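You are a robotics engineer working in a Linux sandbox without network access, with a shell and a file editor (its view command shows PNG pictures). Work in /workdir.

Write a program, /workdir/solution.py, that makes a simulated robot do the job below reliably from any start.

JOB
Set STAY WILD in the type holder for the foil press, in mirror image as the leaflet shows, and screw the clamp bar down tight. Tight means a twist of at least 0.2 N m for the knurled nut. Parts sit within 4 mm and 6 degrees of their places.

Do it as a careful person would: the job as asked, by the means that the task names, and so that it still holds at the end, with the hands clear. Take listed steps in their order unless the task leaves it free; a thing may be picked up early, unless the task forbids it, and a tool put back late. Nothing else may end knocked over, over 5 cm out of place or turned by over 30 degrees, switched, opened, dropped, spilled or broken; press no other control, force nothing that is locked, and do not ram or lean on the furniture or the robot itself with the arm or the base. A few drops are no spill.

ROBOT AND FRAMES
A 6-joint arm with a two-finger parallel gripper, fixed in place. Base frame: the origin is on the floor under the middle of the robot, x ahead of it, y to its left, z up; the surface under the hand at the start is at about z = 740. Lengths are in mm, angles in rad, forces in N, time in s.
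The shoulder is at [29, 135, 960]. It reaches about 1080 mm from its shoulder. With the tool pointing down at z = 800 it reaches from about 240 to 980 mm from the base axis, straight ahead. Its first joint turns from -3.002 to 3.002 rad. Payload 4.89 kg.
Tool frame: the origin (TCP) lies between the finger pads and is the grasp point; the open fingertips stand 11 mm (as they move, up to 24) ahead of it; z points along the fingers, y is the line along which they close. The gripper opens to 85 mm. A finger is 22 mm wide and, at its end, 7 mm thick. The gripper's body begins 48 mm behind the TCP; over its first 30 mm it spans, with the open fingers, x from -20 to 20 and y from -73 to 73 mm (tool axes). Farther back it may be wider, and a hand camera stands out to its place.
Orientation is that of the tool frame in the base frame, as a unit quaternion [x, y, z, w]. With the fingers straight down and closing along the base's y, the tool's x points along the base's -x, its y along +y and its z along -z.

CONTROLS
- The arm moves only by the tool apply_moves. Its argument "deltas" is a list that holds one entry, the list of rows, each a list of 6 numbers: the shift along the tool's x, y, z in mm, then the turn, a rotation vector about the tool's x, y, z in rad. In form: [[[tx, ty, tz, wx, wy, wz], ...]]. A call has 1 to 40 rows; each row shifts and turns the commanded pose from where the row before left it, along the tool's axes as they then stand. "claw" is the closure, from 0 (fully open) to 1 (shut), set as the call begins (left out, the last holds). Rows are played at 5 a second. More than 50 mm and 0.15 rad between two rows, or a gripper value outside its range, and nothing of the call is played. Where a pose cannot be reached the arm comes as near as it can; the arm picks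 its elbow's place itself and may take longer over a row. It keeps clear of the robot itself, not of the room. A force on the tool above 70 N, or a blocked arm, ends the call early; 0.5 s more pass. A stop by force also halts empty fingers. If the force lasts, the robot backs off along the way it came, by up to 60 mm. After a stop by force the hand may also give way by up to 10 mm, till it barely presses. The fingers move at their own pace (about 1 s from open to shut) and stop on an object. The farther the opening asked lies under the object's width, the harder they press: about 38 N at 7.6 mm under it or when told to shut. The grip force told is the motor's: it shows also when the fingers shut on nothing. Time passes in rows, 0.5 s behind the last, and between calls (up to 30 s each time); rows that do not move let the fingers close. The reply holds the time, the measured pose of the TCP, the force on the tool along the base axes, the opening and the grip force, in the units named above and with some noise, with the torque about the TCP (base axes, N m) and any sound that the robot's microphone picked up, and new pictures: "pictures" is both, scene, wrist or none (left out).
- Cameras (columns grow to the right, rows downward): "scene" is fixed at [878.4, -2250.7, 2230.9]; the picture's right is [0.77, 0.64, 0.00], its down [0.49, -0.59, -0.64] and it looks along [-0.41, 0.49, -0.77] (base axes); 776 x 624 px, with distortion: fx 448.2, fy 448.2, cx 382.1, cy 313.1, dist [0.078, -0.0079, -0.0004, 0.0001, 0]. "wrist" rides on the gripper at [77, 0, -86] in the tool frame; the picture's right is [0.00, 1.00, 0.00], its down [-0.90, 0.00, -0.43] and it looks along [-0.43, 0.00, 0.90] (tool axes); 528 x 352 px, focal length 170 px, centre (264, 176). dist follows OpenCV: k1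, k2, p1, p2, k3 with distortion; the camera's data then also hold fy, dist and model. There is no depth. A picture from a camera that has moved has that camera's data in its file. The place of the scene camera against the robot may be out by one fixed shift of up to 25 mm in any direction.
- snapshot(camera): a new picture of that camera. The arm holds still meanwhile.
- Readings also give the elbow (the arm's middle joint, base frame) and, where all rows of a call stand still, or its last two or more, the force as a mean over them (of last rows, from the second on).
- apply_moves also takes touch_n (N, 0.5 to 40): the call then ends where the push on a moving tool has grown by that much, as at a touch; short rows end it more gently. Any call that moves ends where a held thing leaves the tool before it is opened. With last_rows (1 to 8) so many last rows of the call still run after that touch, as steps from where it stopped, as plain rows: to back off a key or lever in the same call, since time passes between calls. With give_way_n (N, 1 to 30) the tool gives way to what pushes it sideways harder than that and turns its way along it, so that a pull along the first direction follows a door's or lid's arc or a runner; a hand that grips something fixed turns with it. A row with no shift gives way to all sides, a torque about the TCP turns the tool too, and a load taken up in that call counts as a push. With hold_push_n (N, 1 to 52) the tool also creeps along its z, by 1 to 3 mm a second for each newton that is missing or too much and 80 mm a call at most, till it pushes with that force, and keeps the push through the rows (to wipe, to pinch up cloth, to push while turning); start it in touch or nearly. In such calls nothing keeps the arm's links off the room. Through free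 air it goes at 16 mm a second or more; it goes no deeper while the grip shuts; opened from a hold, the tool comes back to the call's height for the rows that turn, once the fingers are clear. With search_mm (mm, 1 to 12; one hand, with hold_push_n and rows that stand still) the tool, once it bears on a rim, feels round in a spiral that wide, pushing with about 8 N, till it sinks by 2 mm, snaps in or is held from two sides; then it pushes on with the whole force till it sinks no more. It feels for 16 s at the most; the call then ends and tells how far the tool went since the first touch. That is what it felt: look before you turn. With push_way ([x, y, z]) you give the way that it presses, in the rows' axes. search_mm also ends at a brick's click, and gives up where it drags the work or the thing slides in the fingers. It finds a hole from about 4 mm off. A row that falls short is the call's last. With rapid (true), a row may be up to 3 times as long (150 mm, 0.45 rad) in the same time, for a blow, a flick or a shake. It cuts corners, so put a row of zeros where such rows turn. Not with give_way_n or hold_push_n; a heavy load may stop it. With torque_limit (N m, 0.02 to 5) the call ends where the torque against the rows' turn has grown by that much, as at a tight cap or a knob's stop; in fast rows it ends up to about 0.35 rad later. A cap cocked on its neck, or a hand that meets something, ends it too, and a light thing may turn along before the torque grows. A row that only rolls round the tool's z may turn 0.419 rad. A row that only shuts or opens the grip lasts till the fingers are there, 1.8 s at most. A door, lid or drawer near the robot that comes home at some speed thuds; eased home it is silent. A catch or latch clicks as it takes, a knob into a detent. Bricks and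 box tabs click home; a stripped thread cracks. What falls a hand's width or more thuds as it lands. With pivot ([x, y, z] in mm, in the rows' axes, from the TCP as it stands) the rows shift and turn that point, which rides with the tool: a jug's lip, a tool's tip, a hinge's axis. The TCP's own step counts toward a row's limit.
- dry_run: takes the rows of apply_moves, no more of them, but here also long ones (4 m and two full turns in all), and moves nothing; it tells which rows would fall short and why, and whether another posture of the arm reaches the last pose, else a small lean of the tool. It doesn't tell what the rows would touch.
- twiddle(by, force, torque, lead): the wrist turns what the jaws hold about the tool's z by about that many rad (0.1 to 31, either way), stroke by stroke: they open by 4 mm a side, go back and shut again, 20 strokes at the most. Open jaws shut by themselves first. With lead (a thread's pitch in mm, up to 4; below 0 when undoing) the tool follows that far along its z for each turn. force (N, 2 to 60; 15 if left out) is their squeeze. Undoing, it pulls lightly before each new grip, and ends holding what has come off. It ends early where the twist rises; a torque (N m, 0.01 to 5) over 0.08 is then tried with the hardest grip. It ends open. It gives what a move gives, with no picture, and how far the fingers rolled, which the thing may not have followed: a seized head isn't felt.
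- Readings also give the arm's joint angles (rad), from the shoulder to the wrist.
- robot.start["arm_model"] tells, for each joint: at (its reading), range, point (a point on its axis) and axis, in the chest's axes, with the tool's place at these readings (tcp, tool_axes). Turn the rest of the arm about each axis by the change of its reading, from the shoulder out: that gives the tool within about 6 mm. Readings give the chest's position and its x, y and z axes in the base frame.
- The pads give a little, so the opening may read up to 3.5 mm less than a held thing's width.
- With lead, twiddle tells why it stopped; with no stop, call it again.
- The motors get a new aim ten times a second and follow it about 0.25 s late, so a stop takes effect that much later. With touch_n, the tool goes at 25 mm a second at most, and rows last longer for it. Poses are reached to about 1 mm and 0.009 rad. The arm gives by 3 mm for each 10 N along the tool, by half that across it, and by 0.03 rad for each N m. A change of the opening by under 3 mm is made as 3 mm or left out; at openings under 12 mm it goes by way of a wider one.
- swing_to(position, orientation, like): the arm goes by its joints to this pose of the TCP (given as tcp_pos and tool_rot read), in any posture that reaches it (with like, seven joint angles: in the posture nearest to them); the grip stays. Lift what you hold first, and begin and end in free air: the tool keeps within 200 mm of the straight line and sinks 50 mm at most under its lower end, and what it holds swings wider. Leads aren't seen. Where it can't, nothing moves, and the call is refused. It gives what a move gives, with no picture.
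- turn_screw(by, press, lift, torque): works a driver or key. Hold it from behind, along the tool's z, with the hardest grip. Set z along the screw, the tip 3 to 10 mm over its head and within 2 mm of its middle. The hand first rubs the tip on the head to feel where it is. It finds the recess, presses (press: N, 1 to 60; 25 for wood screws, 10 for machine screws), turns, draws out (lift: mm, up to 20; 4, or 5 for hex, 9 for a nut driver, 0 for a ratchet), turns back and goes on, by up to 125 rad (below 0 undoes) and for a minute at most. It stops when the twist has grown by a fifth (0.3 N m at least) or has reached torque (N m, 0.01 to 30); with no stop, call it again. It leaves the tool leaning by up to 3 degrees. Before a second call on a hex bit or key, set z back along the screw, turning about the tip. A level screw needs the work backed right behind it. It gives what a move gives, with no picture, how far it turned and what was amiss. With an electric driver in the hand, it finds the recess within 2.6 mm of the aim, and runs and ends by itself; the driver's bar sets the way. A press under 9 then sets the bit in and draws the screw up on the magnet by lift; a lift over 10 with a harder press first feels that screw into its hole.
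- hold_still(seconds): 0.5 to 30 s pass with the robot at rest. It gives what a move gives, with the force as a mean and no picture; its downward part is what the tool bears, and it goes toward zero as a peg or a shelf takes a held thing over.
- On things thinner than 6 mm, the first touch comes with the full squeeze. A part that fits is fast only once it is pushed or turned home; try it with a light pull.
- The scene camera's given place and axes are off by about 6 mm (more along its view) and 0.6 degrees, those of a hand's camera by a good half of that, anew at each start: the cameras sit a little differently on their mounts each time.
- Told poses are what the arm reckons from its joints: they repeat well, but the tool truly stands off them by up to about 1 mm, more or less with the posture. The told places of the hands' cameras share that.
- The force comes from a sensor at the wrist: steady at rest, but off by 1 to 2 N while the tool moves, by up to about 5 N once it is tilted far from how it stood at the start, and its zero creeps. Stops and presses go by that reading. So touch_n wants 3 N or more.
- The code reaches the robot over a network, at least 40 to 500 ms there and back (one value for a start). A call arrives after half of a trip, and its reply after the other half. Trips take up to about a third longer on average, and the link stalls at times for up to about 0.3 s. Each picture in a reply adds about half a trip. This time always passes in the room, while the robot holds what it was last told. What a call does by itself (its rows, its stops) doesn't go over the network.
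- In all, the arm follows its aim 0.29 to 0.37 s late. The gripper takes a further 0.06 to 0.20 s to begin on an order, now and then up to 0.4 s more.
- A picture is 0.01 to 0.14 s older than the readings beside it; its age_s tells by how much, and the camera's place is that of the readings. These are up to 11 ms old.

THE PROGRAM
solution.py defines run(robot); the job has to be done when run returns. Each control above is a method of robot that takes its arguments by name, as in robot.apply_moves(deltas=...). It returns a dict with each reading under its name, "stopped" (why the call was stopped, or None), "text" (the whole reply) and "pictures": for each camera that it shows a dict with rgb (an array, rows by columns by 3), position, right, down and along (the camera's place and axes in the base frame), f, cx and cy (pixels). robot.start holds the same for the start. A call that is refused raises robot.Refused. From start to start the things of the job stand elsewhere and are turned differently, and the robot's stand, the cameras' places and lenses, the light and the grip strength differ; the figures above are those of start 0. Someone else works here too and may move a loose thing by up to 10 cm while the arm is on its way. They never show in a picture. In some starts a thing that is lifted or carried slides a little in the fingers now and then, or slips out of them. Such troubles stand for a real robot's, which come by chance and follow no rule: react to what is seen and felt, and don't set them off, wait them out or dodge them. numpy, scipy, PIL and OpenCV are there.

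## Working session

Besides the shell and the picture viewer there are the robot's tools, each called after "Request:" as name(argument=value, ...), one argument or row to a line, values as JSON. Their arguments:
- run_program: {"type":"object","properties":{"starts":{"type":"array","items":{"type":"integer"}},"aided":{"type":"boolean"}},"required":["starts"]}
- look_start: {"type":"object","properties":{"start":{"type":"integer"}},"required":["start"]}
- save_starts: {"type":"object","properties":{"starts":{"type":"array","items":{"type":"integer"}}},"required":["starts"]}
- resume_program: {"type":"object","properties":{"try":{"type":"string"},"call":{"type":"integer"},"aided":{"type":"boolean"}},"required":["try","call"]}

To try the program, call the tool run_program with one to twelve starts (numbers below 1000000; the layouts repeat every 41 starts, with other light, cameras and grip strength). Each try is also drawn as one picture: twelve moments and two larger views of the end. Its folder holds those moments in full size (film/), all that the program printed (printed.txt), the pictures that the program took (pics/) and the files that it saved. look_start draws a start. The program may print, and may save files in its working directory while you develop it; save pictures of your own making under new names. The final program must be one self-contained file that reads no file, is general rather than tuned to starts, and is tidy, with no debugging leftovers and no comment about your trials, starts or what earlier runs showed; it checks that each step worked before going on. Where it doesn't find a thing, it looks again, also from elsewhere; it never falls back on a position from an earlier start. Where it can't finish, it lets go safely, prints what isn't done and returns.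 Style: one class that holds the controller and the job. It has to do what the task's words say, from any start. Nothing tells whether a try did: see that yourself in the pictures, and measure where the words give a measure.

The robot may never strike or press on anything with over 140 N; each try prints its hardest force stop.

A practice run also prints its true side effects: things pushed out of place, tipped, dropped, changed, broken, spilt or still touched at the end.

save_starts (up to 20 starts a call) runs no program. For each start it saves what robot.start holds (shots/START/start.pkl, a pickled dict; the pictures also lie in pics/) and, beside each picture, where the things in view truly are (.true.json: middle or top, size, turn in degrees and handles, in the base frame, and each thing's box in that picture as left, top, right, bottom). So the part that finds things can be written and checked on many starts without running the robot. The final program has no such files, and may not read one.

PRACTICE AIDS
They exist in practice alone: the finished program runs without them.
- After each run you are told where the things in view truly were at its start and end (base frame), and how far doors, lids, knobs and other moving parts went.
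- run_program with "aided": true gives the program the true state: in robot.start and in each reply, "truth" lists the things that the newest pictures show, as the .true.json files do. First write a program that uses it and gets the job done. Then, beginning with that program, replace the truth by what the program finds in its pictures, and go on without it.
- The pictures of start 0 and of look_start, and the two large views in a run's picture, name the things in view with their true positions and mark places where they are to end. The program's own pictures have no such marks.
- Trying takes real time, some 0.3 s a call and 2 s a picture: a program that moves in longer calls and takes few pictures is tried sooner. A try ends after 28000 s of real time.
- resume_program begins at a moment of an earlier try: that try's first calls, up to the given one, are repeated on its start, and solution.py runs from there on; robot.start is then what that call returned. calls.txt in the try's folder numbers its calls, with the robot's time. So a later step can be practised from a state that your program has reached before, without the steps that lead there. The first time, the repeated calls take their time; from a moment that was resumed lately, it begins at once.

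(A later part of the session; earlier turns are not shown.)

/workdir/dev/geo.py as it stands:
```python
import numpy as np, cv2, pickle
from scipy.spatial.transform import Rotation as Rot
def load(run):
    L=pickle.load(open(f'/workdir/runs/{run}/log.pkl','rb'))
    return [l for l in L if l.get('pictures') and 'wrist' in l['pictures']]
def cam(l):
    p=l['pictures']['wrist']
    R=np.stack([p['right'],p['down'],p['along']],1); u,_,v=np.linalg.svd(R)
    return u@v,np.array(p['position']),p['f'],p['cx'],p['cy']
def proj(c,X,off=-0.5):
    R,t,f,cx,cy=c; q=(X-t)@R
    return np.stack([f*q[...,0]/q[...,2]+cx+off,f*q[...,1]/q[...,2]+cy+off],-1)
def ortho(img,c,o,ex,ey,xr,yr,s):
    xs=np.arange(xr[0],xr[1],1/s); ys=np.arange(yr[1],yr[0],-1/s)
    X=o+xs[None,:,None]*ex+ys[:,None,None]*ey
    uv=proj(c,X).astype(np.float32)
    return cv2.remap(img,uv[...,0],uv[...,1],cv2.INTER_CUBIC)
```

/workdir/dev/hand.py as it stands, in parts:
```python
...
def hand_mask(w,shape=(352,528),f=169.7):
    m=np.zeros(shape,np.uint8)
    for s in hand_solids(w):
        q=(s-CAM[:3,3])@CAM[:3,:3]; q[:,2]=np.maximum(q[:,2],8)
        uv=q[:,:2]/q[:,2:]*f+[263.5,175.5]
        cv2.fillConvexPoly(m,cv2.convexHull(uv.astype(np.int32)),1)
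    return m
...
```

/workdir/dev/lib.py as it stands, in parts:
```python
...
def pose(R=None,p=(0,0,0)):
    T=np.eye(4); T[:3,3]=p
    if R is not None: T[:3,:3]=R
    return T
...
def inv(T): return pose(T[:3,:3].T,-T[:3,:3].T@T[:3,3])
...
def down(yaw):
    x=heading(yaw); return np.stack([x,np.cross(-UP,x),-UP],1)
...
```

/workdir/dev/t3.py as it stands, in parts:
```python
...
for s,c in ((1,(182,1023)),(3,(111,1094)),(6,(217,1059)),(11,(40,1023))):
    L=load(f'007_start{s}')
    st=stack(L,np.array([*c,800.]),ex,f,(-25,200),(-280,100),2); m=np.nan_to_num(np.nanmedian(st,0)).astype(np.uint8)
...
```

```bash
cd /workdir; ls -ld --time-style=full-iso runs/0{08,09,10,11}*/solution.py runs/0{08,09,10,11}*/film.png | awk '{print $7,$9}'
python -c "
import pickle,numpy as np
for s in (0,7,19):
    d=pickle.load(open(f'shots/{s}/start.pkl','rb'))
    if s==0: print(d.keys()); print(d['arm_model']); print({k:v for k,v in d['pictures']['wrist'].items() if k!='rgb'})
    m=d['arm_model']; print(d['chest position'],d['tcp_pos'],d['tool_rot'],[j['point'] for j in m['joints']][:2] if 'joints' in m else '')
A=[]
for s in range(30):
    d=pickle.load(open(f'shots/{s}/start.pkl','rb')); p=d['tcp_pos']; A.append([np.hypot(p[0]-60,p[1]),np.degrees(np.arctan2(p[1],p[0]-60)),p[2],d['joint angles'][-1]])
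A=np.array(A); print(A.min(0),A.max(0))
"
```

```text
00:00:00.000000000 runs/008_start19/film.png
22:06:07.252772211 runs/008_start19/solution.py
00:00:00.000000000 runs/009_start19/film.png
22:16:52.216664288 runs/009_start19/solution.py
00:00:00.000000000 runs/010_start19/film.png
22:40:26.184656269 runs/010_start19/solution.py
00:00:00.000000000 runs/011_start19/film.png
22:49:22.126469334 runs/011_start19/solution.py
dict_keys(['stopped', 'text', 't', 'tcp_pos', 'tool_rot', 'wrist_force', 'wrist_torque', 'grip_width', 'finger_force', 'joint angles', 'elbow', 'chest position', 'chest axes', 'pictures', 'arm_model'])
{'at': [0.22305, 0.15062, 0.0, 1.61059, 1.76348, 1.57062, 0.22253], 'range': [[-2.96706, 2.96706], [-1.65806, 1.95477], [0.0, 0.0], [0.03491, 2.86234], [-1.15192, 4.76475], [-2.96706, 2.96706], [-3.05433, 3.05433]], 'point': [[60.0, 0.0, 0.0], [29.5, 134.6, 0.0], [29.5, 134.6, 0.0], [120.6, 20.9, 420.2], [496.0, 106.1, 346.0], [467.9, 229.9, 346.0], [565.7, 252.1, 246.2]], 'axis': [[0.0, 0.0, 1.0], [-0.2212, 0.9752, 0.0], [0.0, 0.0, 0.0], [-0.2212, 0.9752, 0.0], [0.2212, -0.9752, 0.0], [-0.9752, -0.2212, -0.0023], [0.0022, 0.0007, -1.0]], 'slides': [False, False, False, False, False, False, False], 'tcp': [566.0, 252.2, 104.2], 'tool_axes': [[-1.0, -0.0004, -0.0022], [-0.0004, 1.0, 0.0007], [0.0022, 0.0007, -1.0]]}
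{'position': array([ 488.3,  252.4, 1150.2]), 'right': array([ 9.e-04,  1.e+00, -6.e-04]), 'down': array([ 9.018e-01, -5.000e-04,  4.320e-01]), 'along': array([ 4.320e-01, -9.000e-04, -9.018e-01]), 'f': 169.7, 'cx': 264.0, 'cy': 176.0, 'age_s': 0.021}
[0.1, 0.0, 959.9] [566.1, 252.2, 1064.2] [0.0, 1.0, 0.0, 0.001] 
[0.0, -0.1, 959.9] [189.0, 586.6, 1026.0] [0.0, 1.0, 0.0, 0.0] 
[-0.1, -0.0, 959.9] [544.6, 132.3, 983.5] [0.0, 1.0, 0.001, 0.0] 
[ 4.14649973e+02  1.08718453e+00  9.83500000e+02 -2.53000000e-01] [ 610.78483937  101.07873589 1092.7           1.515     ]
```

```bash
cd /workdir && ls -ld --time-style=full-iso runs/* runs/*/solution.py | awk '{print $7,$9}' | cut -c1-8,19-; for d in runs/*; do echo $d $(tail -1 $d/calls.txt) $(ls $d/pics | grep -c png); done
```

```text
20:37:16 runs/002_start1
20:45:22 runs/004_start13
20:45:00 runs/004_start13/solution.py
20:48:25 runs/005_start19
20:46:32 runs/005_start19/solution.py
20:52:29 runs/006_start8
20:50:56 runs/006_start8/solution.py
21:33:42 runs/007_start1
21:33:10 runs/007_start1/solution.py
21:33:23 runs/007_start11
21:32:54 runs/007_start11/solution.py
21:33:23 runs/007_start16
21:32:52 runs/007_start16/solution.py
21:33:23 runs/007_start3
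21:32:53 runs/007_start3/solution.py
21:33:36 runs/007_start6
21:33:08 runs/007_start6/solution.py
21:33:23 runs/007_start9
21:32:52 runs/007_start9/solution.py
22:15:12 runs/008_start19
22:06:07 runs/008_start19/solution.py
22:39:39 runs/009_start19
22:16:52 runs/009_start19/solution.py
22:48:37 runs/010_start19
22:40:26 runs/010_start19/solution.py
22:53:57 runs/011_start19
22:49:22 runs/011_start19/solution.py
runs/002_start1 2
runs/004_start13 13 28.4 s apply_moves 13
runs/005_start19 66 172.8 s apply_moves 39
runs/006_start8 77 134.2 s dry_run 30
runs/007_start1 13 37.3 s apply_moves 14
runs/007_start11 13 32.4 s apply_moves 14
runs/007_start16 13 34.8 s apply_moves 14
runs/007_start3 13 34.9 s apply_moves 14
runs/007_start6 13 30.8 s apply_moves 14
runs/007_start9 13 33.7 s apply_moves 14
runs/008_start19 200 468.7 s apply_moves 48
runs/009_start19 263 1256.0 s apply_moves 46
runs/010_start19 256 914.5 s apply_moves 6
runs/011_start19 255 817.8 s snapshot 13tail: cannot open 'runs/002_start1/calls.txt' for reading: No such file or directory
```

```bash
cd /workdir
cd dev && cat > t5.py <<'EOF'
from geo import *; from hand import hand_mask
ok=(1-cv2.dilate(hand_mask(85),np.ones((15,15)))).astype(np.float32)
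def stack(L,z,fn=None,lim=1.7):
    st=[]
    ex=np.array([.7071,-.7071,0]); ey=np.array([.7071,.7071,0])
    xs=np.arange(-700,600,2.); ys=np.arange(1200,450,-2.)
    X=np.array([60,0,z])+xs[None,:,None]*ex+ys[:,None,None]*ey
    for l in L:
        im=l['pictures']['wrist']['rgb'].astype(np.float32); c=cam(l)
        q=(X-c[1]); uv=proj(c,X).astype(np.float32)
        a=cv2.remap(np.dstack([im,ok]),uv[...,0],uv[...,1],cv2.INTER_LINEAR)
        good=(a[...,3]>.99)&(q@c[0][:,2]>10)&(np.hypot(q[...,0],q[...,1])<lim*-q[...,2])
        a=a[...,:3]
        if fn: a=fn(a); good=cv2.erode(good.astype(np.uint8),np.ones((5,5)))>0
        st.append(np.where(good[...,None],a,np.nan))
    st=np.sort(np.array(st),0); n=np.isfinite(st).sum(0)
    return np.nan_to_num(np.take_along_axis(st,(np.maximum(n-1,0)//2)[None],0)[0])
def grad(a):
    g=np.log(a+10); return np.sqrt((cv2.Sobel(g,-1,1,0)**2+cv2.Sobel(g,-1,0,1)**2).mean(-1,keepdims=True))/8
rows=[]
for s in (1,3,9,16):
    L=[l for l in load(f'007_start{s}') if l['tag']]
    m=stack(L,762); g=stack(L,800,grad)
    lg=np.log(m+6); wb=np.median(lg[290:330,300:400].reshape(-1,3),0); lg-=wb; print(np.exp(wb))
    f=np.dstack([lg[...,0]-lg[...,1],lg[...,1]-lg[...,2],lg[...,2]-lg[...,0]])
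    rows.append(np.hstack([m,np.clip(f*220,0,255),np.clip(g*1500,0,255).repeat(3,-1)]))
cv2.imwrite('m.png',np.vstack(rows).astype(np.uint8)[...,::-1])
EOF
python t5.py
```

```text
[226.29494 236.99997 237.85403]
[168.09123 166.64848 158.59773]
[166.43216  138.78026  112.356926]
[124.87503  117.085915 111.6743  ]
```

View /workdir/dev/m.png

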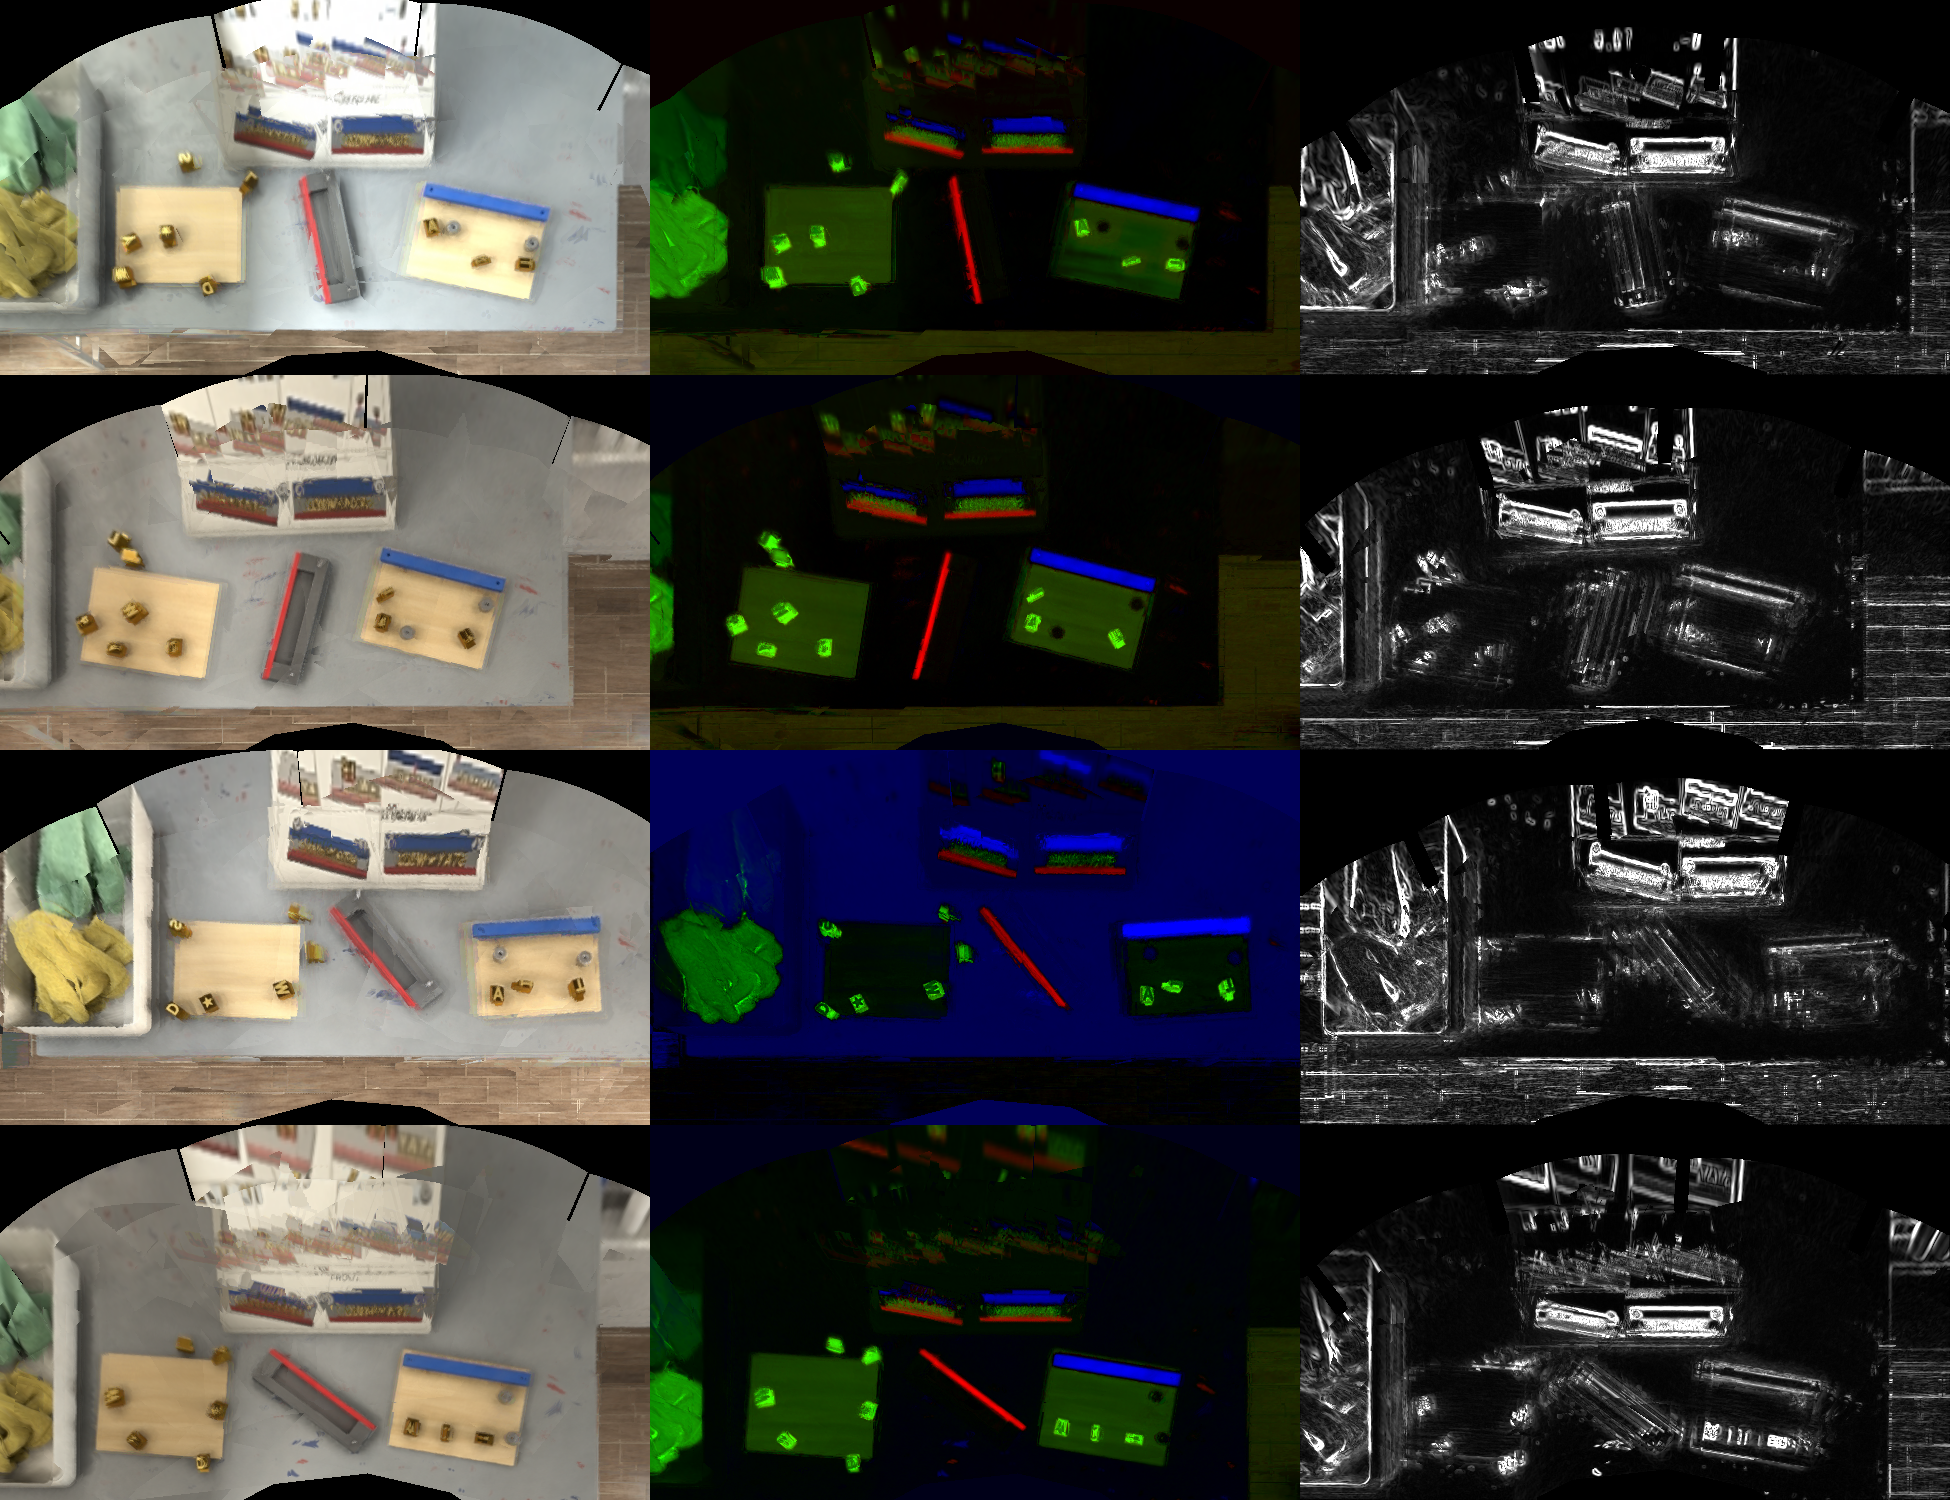

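```bash
mkdir -p /workdir/dev/src && cd /workdir/dev/src && cat > a_head.py <<'EOF'
"""Sets STAY WILD in the foil type holder and screws the clamp bar down.

The hand camera maps the table and is calibrated on the holder's red rail. Each part is found by
fitting a model of its edges to pictures, and a small planner picks a grasp that is free both where
the part lies and where it is to go; a part that lies badly is first stood up on a free spot.
Lengths are in mm, angles in rad, and poses are 4 x 4 matrices in the base frame.
"""
import itertools
from functools import lru_cache
from types import SimpleNamespace

import cv2
import numpy as np
from scipy.optimize import minimize
from scipy.spatial.transform import Rotation

TABLE = 740.0
LINE = 'STAY*WILD'
WIDTH = dict(zip(LINE, (19, 20, 23, 22, 25, 30, 13, 17, 21)))

# The holder's frame: origin under its middle, red rail towards -y. The line reads from +x to -x.
FLOOR, RAIL_TOP, LEDGE_TOP, STUD_TOP = 13.2, 19.8, 22.0, 43.0
POCKET_END, POCKET_FRONT, POCKET_BACK = 96.6, -22.65, 15.0
STUD_X, STUD_Y = 112.5, 20.2
BLOCK_HEIGHT, BAR_HEIGHT, NUT_HEIGHT, BOARD_HEIGHT = 23.0, 8.0, 21.0, 8.0
LEAFLET_LEAN, TOTE_HEIGHT = np.radians(30), 60.0

FULL_OPENING = 85.0
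UP = np.array([0.0, 0.0, 1.0])

# Colour channels, as weights on the logarithms of red, green and blue.
ANY, BRIGHT, RED, BRASS, BLUE = range(5)
CHANNELS = np.array([[0, 0, 0], [0.4, 0.4, 0.2], [1, -1, 0], [0.3, 0.7, -1], [-1, 0, 1]], np.float32)


# ---------------------------------------------------------------- geometry

def shift(x=0.0, y=0.0, z=0.0):
    matrix = np.eye(4)
    matrix[:3, 3] = x, y, z
    return matrix


def turn(x=0.0, y=0.0, z=0.0):
    matrix = np.eye(4)
    matrix[:3, :3] = Rotation.from_rotvec([x, y, z]).as_matrix()
    return matrix


def placed(pose, position):
    """The pose's orientation at another position."""
    return shift(*(position - pose[:3, 3])) @ pose


def inverse(pose):
    return np.linalg.inv(pose)


def carry(pose, points):
    """Points given in the frame of a pose, or of a stack of poses, in the outer frame."""
    return points @ np.swapaxes(pose[..., :3, :3], -1, -2) + pose[..., None, :3, 3]


def twist(pose):
    """A pose as its shift and its rotation vector."""
    return np.r_[pose[:3, 3], Rotation.from_matrix(pose[:3, :3]).as_rotvec()]


def untwist(values):
    return shift(*values[:3]) @ turn(*values[3:])


def apart(one, other):
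    """The distance and the angle between two poses."""
    step = twist(inverse(one) @ other)
    return length(step[:3]), length(step[3:])


def length(vectors):
    return np.linalg.norm(vectors, axis=-1)


def unit(vectors):
    return vectors / (length(vectors)[..., None] + 1e-9)


def heading(angle):
    return np.stack([np.cos(angle), np.sin(angle), np.zeros_like(angle)], -1)


def pointing_down(yaw):
    """A tool that points down, with its camera towards the heading yaw."""
    return turn(z=yaw) @ turn(x=np.pi)


def spread(low, high, spacing):
    """The middles of equal steps that cover a span."""
    count = max(1, round(abs(high - low) / spacing))
    return low + (np.arange(count) + 0.5) / count * (high - low)


def patch(x0, x1, y0, y1, spacing=2.0):
    return np.array(list(itertools.product(spread(x0, x1, spacing), spread(y0, y1, spacing))))


def ring(radius, count, centre=(0, 0), start=0.0, end=2 * np.pi):
    """Points on a circle, or on an ellipse if radius is a pair."""
    return centre + np.multiply(radius, heading(np.linspace(start, end, count, endpoint=False))[:, :2])


def box_distance(points, boxes):
    """How far points are outside the nearest of some boxes; negative inside."""
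    excess = np.maximum(boxes[:, 0] - points[..., None, :], points[..., None, :] - boxes[:, 1])
    return (length(np.maximum(excess, 0)) + np.minimum(excess.max(-1), 0)).min(-1)


def ray_entry(origin, rays, boxes):
    """Where rays enter each box, in lengths of the ray; infinite where they miss it."""
    planes = (boxes - origin) / (rays[:, None, None] + 1e-9)
    entry, leave = planes.min(2).max(-1), planes.max(2).min(-1)
    return np.where((entry < leave) & (leave > 0), entry, np.inf)


EOF
cat > b_models.py <<'EOF'
# ---------------------------------------------------------------- models of the things

def glyph_mask(letter, scale=8):
    """A block's raised letter as seen from above; rows run along y, and both axes start at -20 mm."""
    def mirrored(half):
        return half + [(-x, y) for x, y in reversed(half)]

    def pixels(points):
        return np.round((np.asarray(points) + 20) * scale).astype(np.int32)

    def bowl(radii):
        return ring(radii, 25, (2.2, -4.1), np.pi / 2, 1.54 * np.pi).tolist()

    low, high = -15.6, 7.5
    star = [(0, -5.2) + radius * heading(np.pi * (0.5 + k / 5))[:2] for k, radius in enumerate((11.5, 5.1) * 5)]
    outlines = {
        'T': [mirrored([(2.35, low), (2.35, 2.8), (8.7, 2.8), (8.7, high)])],
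        'A': [mirrored([(3.7, -11.5), (5.2, low), (10.3, low), (2.5, high)]), mirrored([(2.1, -6.7), (0, 0.2)])],
        'Y': [mirrored([(2.4, low), (2.4, -6.2), (9.8, high), (4.3, high), (0, -0.9)])],
        '*': [star],
        'W': [mirrored([(0, -1.7), (3.2, low), (8, low), (13.3, high), (8.8, high), (5.6, -6), (2.6, high)])],
        'I': [mirrored([(5.2, low), (5.2, -11), (2.4, -11), (2.4, 2.6), (5.2, 2.6), (5.2, high)])],
        'L': [[(-7.2, low), (7.2, low), (7.2, high), (2.5, high), (2.5, -10.8), (-7.2, -10.8)]],
        'D': [bowl((11.2, 11.6)) + [(9.2, low), (9.2, high)], bowl((6.3, 6.8)) + [(4.7, -10.9), (4.7, 2.7)]],
    }
    mask = np.zeros((40 * scale, 40 * scale), np.uint8)
    if letter in outlines:
        return cv2.fillPoly(mask, [pixels(outline) for outline in outlines[letter]], 1)
    spine = np.vstack([ring((5.7, 4.6), 24, (0, 0.6), 2.6, -np.pi / 2),
                       ring((5.7, 4.6), 24, (0, -8.6), np.pi / 2, 5.85)])
    return cv2.polylines(mask, [pixels(spine)], False, 1, round(4.7 * scale))


def glyph_edges(letter, scale=8):
    """Points on a letter's outline, and the directions that lead into the letter."""
    mask = glyph_mask(letter, scale)
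    contours, _ = cv2.findContours(mask, cv2.RETR_LIST, cv2.CHAIN_APPROX_NONE)
    column, row = np.vstack([contour[::2 * scale, 0] for contour in contours]).T
    rise_y, rise_x = np.gradient(cv2.GaussianBlur(mask.astype(np.float32), (0, 0), scale / 2))
    return np.c_[column, row] / scale - 20, unit(np.c_[rise_x[row, column], rise_y[row, column]])


def circle_edges(radius, count, centre=(0, 0)):
    return ring(radius, count, centre), ring(1, count)


def make_shape(boxes, margin, colour=ANY, coloured=1, spacing=None, marks=(), **more):
    """A rigid thing made of boxes (x0, x1, y0, y1, z0, z1), with sample points on its edges.

    The first `coloured` boxes stand out in the channel `colour`. A mark is an outline on a level
    face: (points, directions in which its channel rises, height, channel).
    """
    boxes = np.array(boxes, float).reshape(-1, 3, 2).transpose(0, 2, 1)
    rows = []
    for box, axis, i, j in itertools.product(boxes if spacing else (), range(3), range(2), range(2)):
        for value in spread(box[0, axis], box[1, axis], spacing):
            point = np.roll([value, box[i, (axis + 1) % 3], box[j, (axis + 2) % 3]], axis)
            rows.append([*point, *np.eye(3)[axis], 0, 0, 0, colour])
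    for points, rises, height, channel in marks:
        rows += [[*p, height, -r[1], r[0], 0, *r, 0, channel] for p, r in zip(points, rises)]
    rows = np.array(rows).reshape(-1, 10)
    return SimpleNamespace(boxes=boxes, margin=margin, coloured=coloured, points=rows[:, :3], tangents=rows[:, 3:6],
                           rises=rows[:, 6:9], channels=rows[:, 9].astype(int), **more)


@lru_cache(None)
def block_shape(letter, width=None):
    """A type block: its head carries the letter, its toe points along +y. Without a letter it is blank."""
    half = (width or WIDTH[letter]) / 2
    marks = [(*glyph_edges(letter), BLOCK_HEIGHT, BRIGHT)] if letter else []
    grips = [(shift(0, -4, 10), 28, patch(-half, half, -2, 10)),
             (shift(0, -4, 10) @ turn(z=np.pi / 2), 2 * half, patch(-14, 14, -10, 10)),
             (shift(0, -4, 11.5) @ turn(x=np.pi / 2), 23, patch(3 - half, half - 3, -11, 11))]
    rests = [shift(), shift(z=half) @ turn(y=np.pi / 2), shift(z=half) @ turn(y=-np.pi / 2)]
    return make_shape([(-half, half, -18, 10, 0, 20), (-half, half, 10, 18, 0, 8)], 2.0, BRASS, 2, 3.0, marks,
                      grips=grips, rests=rests, leans=(0,), middle=np.array([0, -2, 10.0]))


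BAR = make_shape([(-126, 126, -12.5, 12.5, 0, BAR_HEIGHT)], 2.0, BLUE, 1, 5.0,
                 [(*circle_edges(3.5, 12, (x, 0)), BAR_HEIGHT, BRIGHT) for x in (-STUD_X, STUD_X)],
                 grips=[(shift(z=4), 25, patch(-30, 30, -4, 4))], rests=[shift()],
                 leans=(0, -0.1, 0.1, -0.2, 0.2), middle=np.array([0, 0, 4.0]))
NUT = make_shape([(-12, 12, -6, 6, 8, 20.8), (-6, 6, -12, 12, 8, 20.8), (-9, 9, -9, 9, 8, 20.8), (-7, 7, -7, 7, 0, 8)],
                 2.5, marks=[(*circle_edges(12.3, 32), NUT_HEIGHT, ANY), (*circle_edges(3.2, 12), NUT_HEIGHT - 1, BRIGHT)],
                 grips=[(shift(z=14.5) @ turn(z=yaw), 25, patch(-4, 4, -6.5, 6.5)) for yaw in np.arange(6) * np.pi / 6],
                 rests=[shift(), shift(z=12.5) @ turn(y=np.pi / 2)], leans=(0,), middle=np.array([0, 0, 12.0]))
HOLDER = make_shape([(-130, 130, -33.2, POCKET_FRONT, FLOOR, RAIL_TOP), (-130, 130, -35, 35, 0, FLOOR),
                     (-130, -POCKET_END, POCKET_FRONT, POCKET_BACK, FLOOR, LEDGE_TOP),
                     (POCKET_END, 130, POCKET_FRONT, POCKET_BACK, FLOOR, LEDGE_TOP),
                     (-130, 130, POCKET_BACK, 35, FLOOR, LEDGE_TOP)], 0.5, RED, 1, 4.0)
STUDS = make_shape([(x - 3, x + 3, STUD_Y - 3, STUD_Y + 3, 0, STUD_TOP) for x in (-STUD_X, STUD_X)], 1.5)
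BOARD = make_shape([(-131, 131, -101, 101, 0, BOARD_HEIGHT)], 1.5)
TOTE = make_shape([(-125, 125, -230, 230, 0, TOTE_HEIGHT), (-100, 100, -205, 205, 0, 115)], 3.0)
LEAFLET = make_shape([(-210, 210, 0, 306, -170, 0)], 6.0)
TABLE_TOP = make_shape([(-3000, 3000, -3000, 3000, -50, 0)], 1.5)
LUMP = make_shape([(-22, 22, -22, 22, 0, 38)], 2.0)


def make_part(shape, pose, name=None):
    return SimpleNamespace(shape=shape, pose=pose, name=name)


def middle_of(part):
    return carry(part.pose, part.shape.middle[None])[0]


# ---------------------------------------------------------------- model of the hand

def camera_mount():
    return shift(77.2, 0, -86.2) @ turn(y=-0.4468) @ turn(z=np.pi / 2)


def tip_ahead(opening):
    """How far the fingertips stand ahead of the TCP."""
    return -33.15 + np.sqrt(57.15 ** 2 - (opening / 2 - 6.2) ** 2)


def hand_prisms(opening):
    """The fingers and the palm in the tool's frame, each as its half width in x and its outline in y, z."""
    y, z, share = opening / 2, tip_ahead(opening), opening / FULL_OPENING
    finger = [(11, [(y, z), (y + 7, z), (y + 7, z - 38), (y, z - 38)]),
              (8, [(y + 7, z - 3), (y + 12, z - 5), (y + 14, z - 38), (y + 7, z - 38)]),
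              (14, [(y + 1, z - 38), (y + 22, z - 35), (y + 29, z - 42), (y + 29, z - 50), (y + 1, z - 50)]),
              (20, [(y + 1, z - 44), (y + 28, z - 46), (63 + 8 * share, -62 - 20 * share), (55, -88), (8, -88),
                    (4, -60)])]
    return ([(half, np.array(outline) * (side, 1)) for half, outline in finger for side in (1, -1)]
            + [(20, np.array([(-25, -47), (25, -47), (42, -85), (-42, -85)]))])


@lru_cache(None)
def hand_balls(opening):
    """The hand, its camera and the wrist as balls (x, y, z, radius)."""
    balls = [(88, 0, -97, 24), (58, 0, -105, 20), (-40, -10, -94, 24), (-40, 10, -94, 24),
             (0, 0, -110, 42), (0, 0, -150, 44), (0, 0, -195, 50), (0, 0, -245, 55)]
    for half, outline in hand_prisms(opening):
        spacing, radius = (5.5, 0) if half < 12 else (13, 3)
        for start, end in zip(outline, np.roll(outline, 1, 0)):
            steps = np.linspace(start, end, int(np.ceil(length(end - start) / spacing)), endpoint=False)
            across = np.linspace(-half, half, round(2 * half / spacing) + 1)
            balls += [(x, y, z, radius) for x in across for y, z in steps]
    return np.array(balls)


def project(lens, points):
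    """Pixels of points that are given in the camera's frame."""
    return points[..., :2] / np.maximum(points[..., 2:], 8) * lens.f + lens.centre


def free_pixels(lens, camera_in_tool, opening):
    """How far each pixel is from the hand and from the picture's border."""
    free = np.zeros(lens.size, np.uint8)
    free[1:-1, 1:-1] = 1
    for half, outline in hand_prisms(opening):
        corners = np.array([(x, y, z) for x in (-half, half) for y, z in outline])
        pixels = project(lens, carry(inverse(camera_in_tool), corners))
        cv2.fillConvexPoly(free, cv2.convexHull(np.round(pixels).astype(np.int32)), 0)
    return cv2.distanceTransform(free, cv2.DIST_L2, 3)


# ---------------------------------------------------------------- pictures and maps

def sample(image, pixels):
    pixels = np.atleast_2d(pixels).astype(np.float32)
    if pixels.ndim == 2:
        return sample(image, pixels[:, None])[:, 0]
    return cv2.remap(image, pixels, None, cv2.INTER_LINEAR)


def channels_of(rgb):
    return np.log(rgb + 6) @ CHANNELS.T


def ramp(values, low, high):
    return np.clip((values - low) / (high - low), 0, 1)


def edge_strength(rgb):
    logs = np.log(rgb + 10)
    return np.sqrt((cv2.Sobel(logs, -1, 1, 0) ** 2 + cv2.Sobel(logs, -1, 0, 1) ** 2).mean(-1, keepdims=True)) / 8


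def peaks(image, floor, distance):
    """The local maxima above a floor as (column, row), strongest first, that keep a distance from each other."""
    rows, columns = np.nonzero((image == cv2.dilate(image, np.ones((5, 5)))) & (image > floor))
    found = []
    for k in np.argsort(-image[rows, columns]):
        peak = np.array([columns[k], rows[k]], float)
        if all(length(peak - other) > distance for other in found):
            found.append(peak)
    return found


def match_pattern(frame, pattern, half_turn=False):
    """The best level pose of a pattern on a map, and its score.

    frame takes the map's pixels to the base frame. The pattern lists (layer, points, weight): the
    mean of the layer over the points counts with that weight.
    """
    size = frame[0, 0] ** 2 + frame[1, 0] ** 2
    size = np.sqrt(size)
    radius = int(max(length(points).max() for _, points, _ in pattern) / size / 2) + 2
    layers = {id(layer): cv2.pyrDown(layer) for layer, _, _ in pattern}

    def turned(points, angle):
        return points @ turn(z=angle)[:2, :2].T / size

    def loss(values):
        return -sum(weight * sample(layer, values[:2] + turned(points, values[2] / 50)).mean()
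                    for layer, points, weight in pattern)

    starts = []
    for angle in np.arange(0, np.pi if half_turn else 2 * np.pi, np.radians(3)):
        kernels = {key: np.zeros((2 * radius + 1,) * 2, np.float32) for key in layers}
        for layer, points, weight in pattern:
            column, row = np.round(turned(points, angle) / 2 + radius).astype(int).T
            np.add.at(kernels[id(layer)], (row, column), weight / len(points))
        scores = sum(cv2.filter2D(layers[key], -1, kernels[key], borderType=cv2.BORDER_CONSTANT) for key in layers)
        _, score, _, (column, row) = cv2.minMaxLoc(scores)
        starts.append((score, 2.0 * column, 2.0 * row, 50 * angle))
    start = np.array(max(starts)[1:])
    best = minimize(loss, start, method='Nelder-Mead',
                    options=dict(initial_simplex=start + 2 * np.eye(4, 3), xatol=0.1, fatol=1e-3))
    level = frame @ np.diag([1 / size, 1 / size, 1, 1])
    return level @ shift(*best.x[:2] * size) @ turn(z=best.x[2] / 50), -best.fun


EOF
cd .. && python - <<'EOF'
exec(open('src/a_head.py').read()+open('src/b_models.py').read())
import lib
print(np.round(camera_mount()-lib.CAM,3)); print(len(hand_balls(40)), len(HOLDER.points), len(block_shape('W').points))
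cv2.imwrite('m.png',np.hstack([glyph_mask(c)[::-1,40:-40]*255 for c in LINE]))
EOF
```

```text
[[ 0.  0. -0.  0.]
 [ 0.  0.  0.  0.]
 [ 0. -0. -0.  0.]
 [ 0.  0.  0.  0.]]
608 1064 244
```

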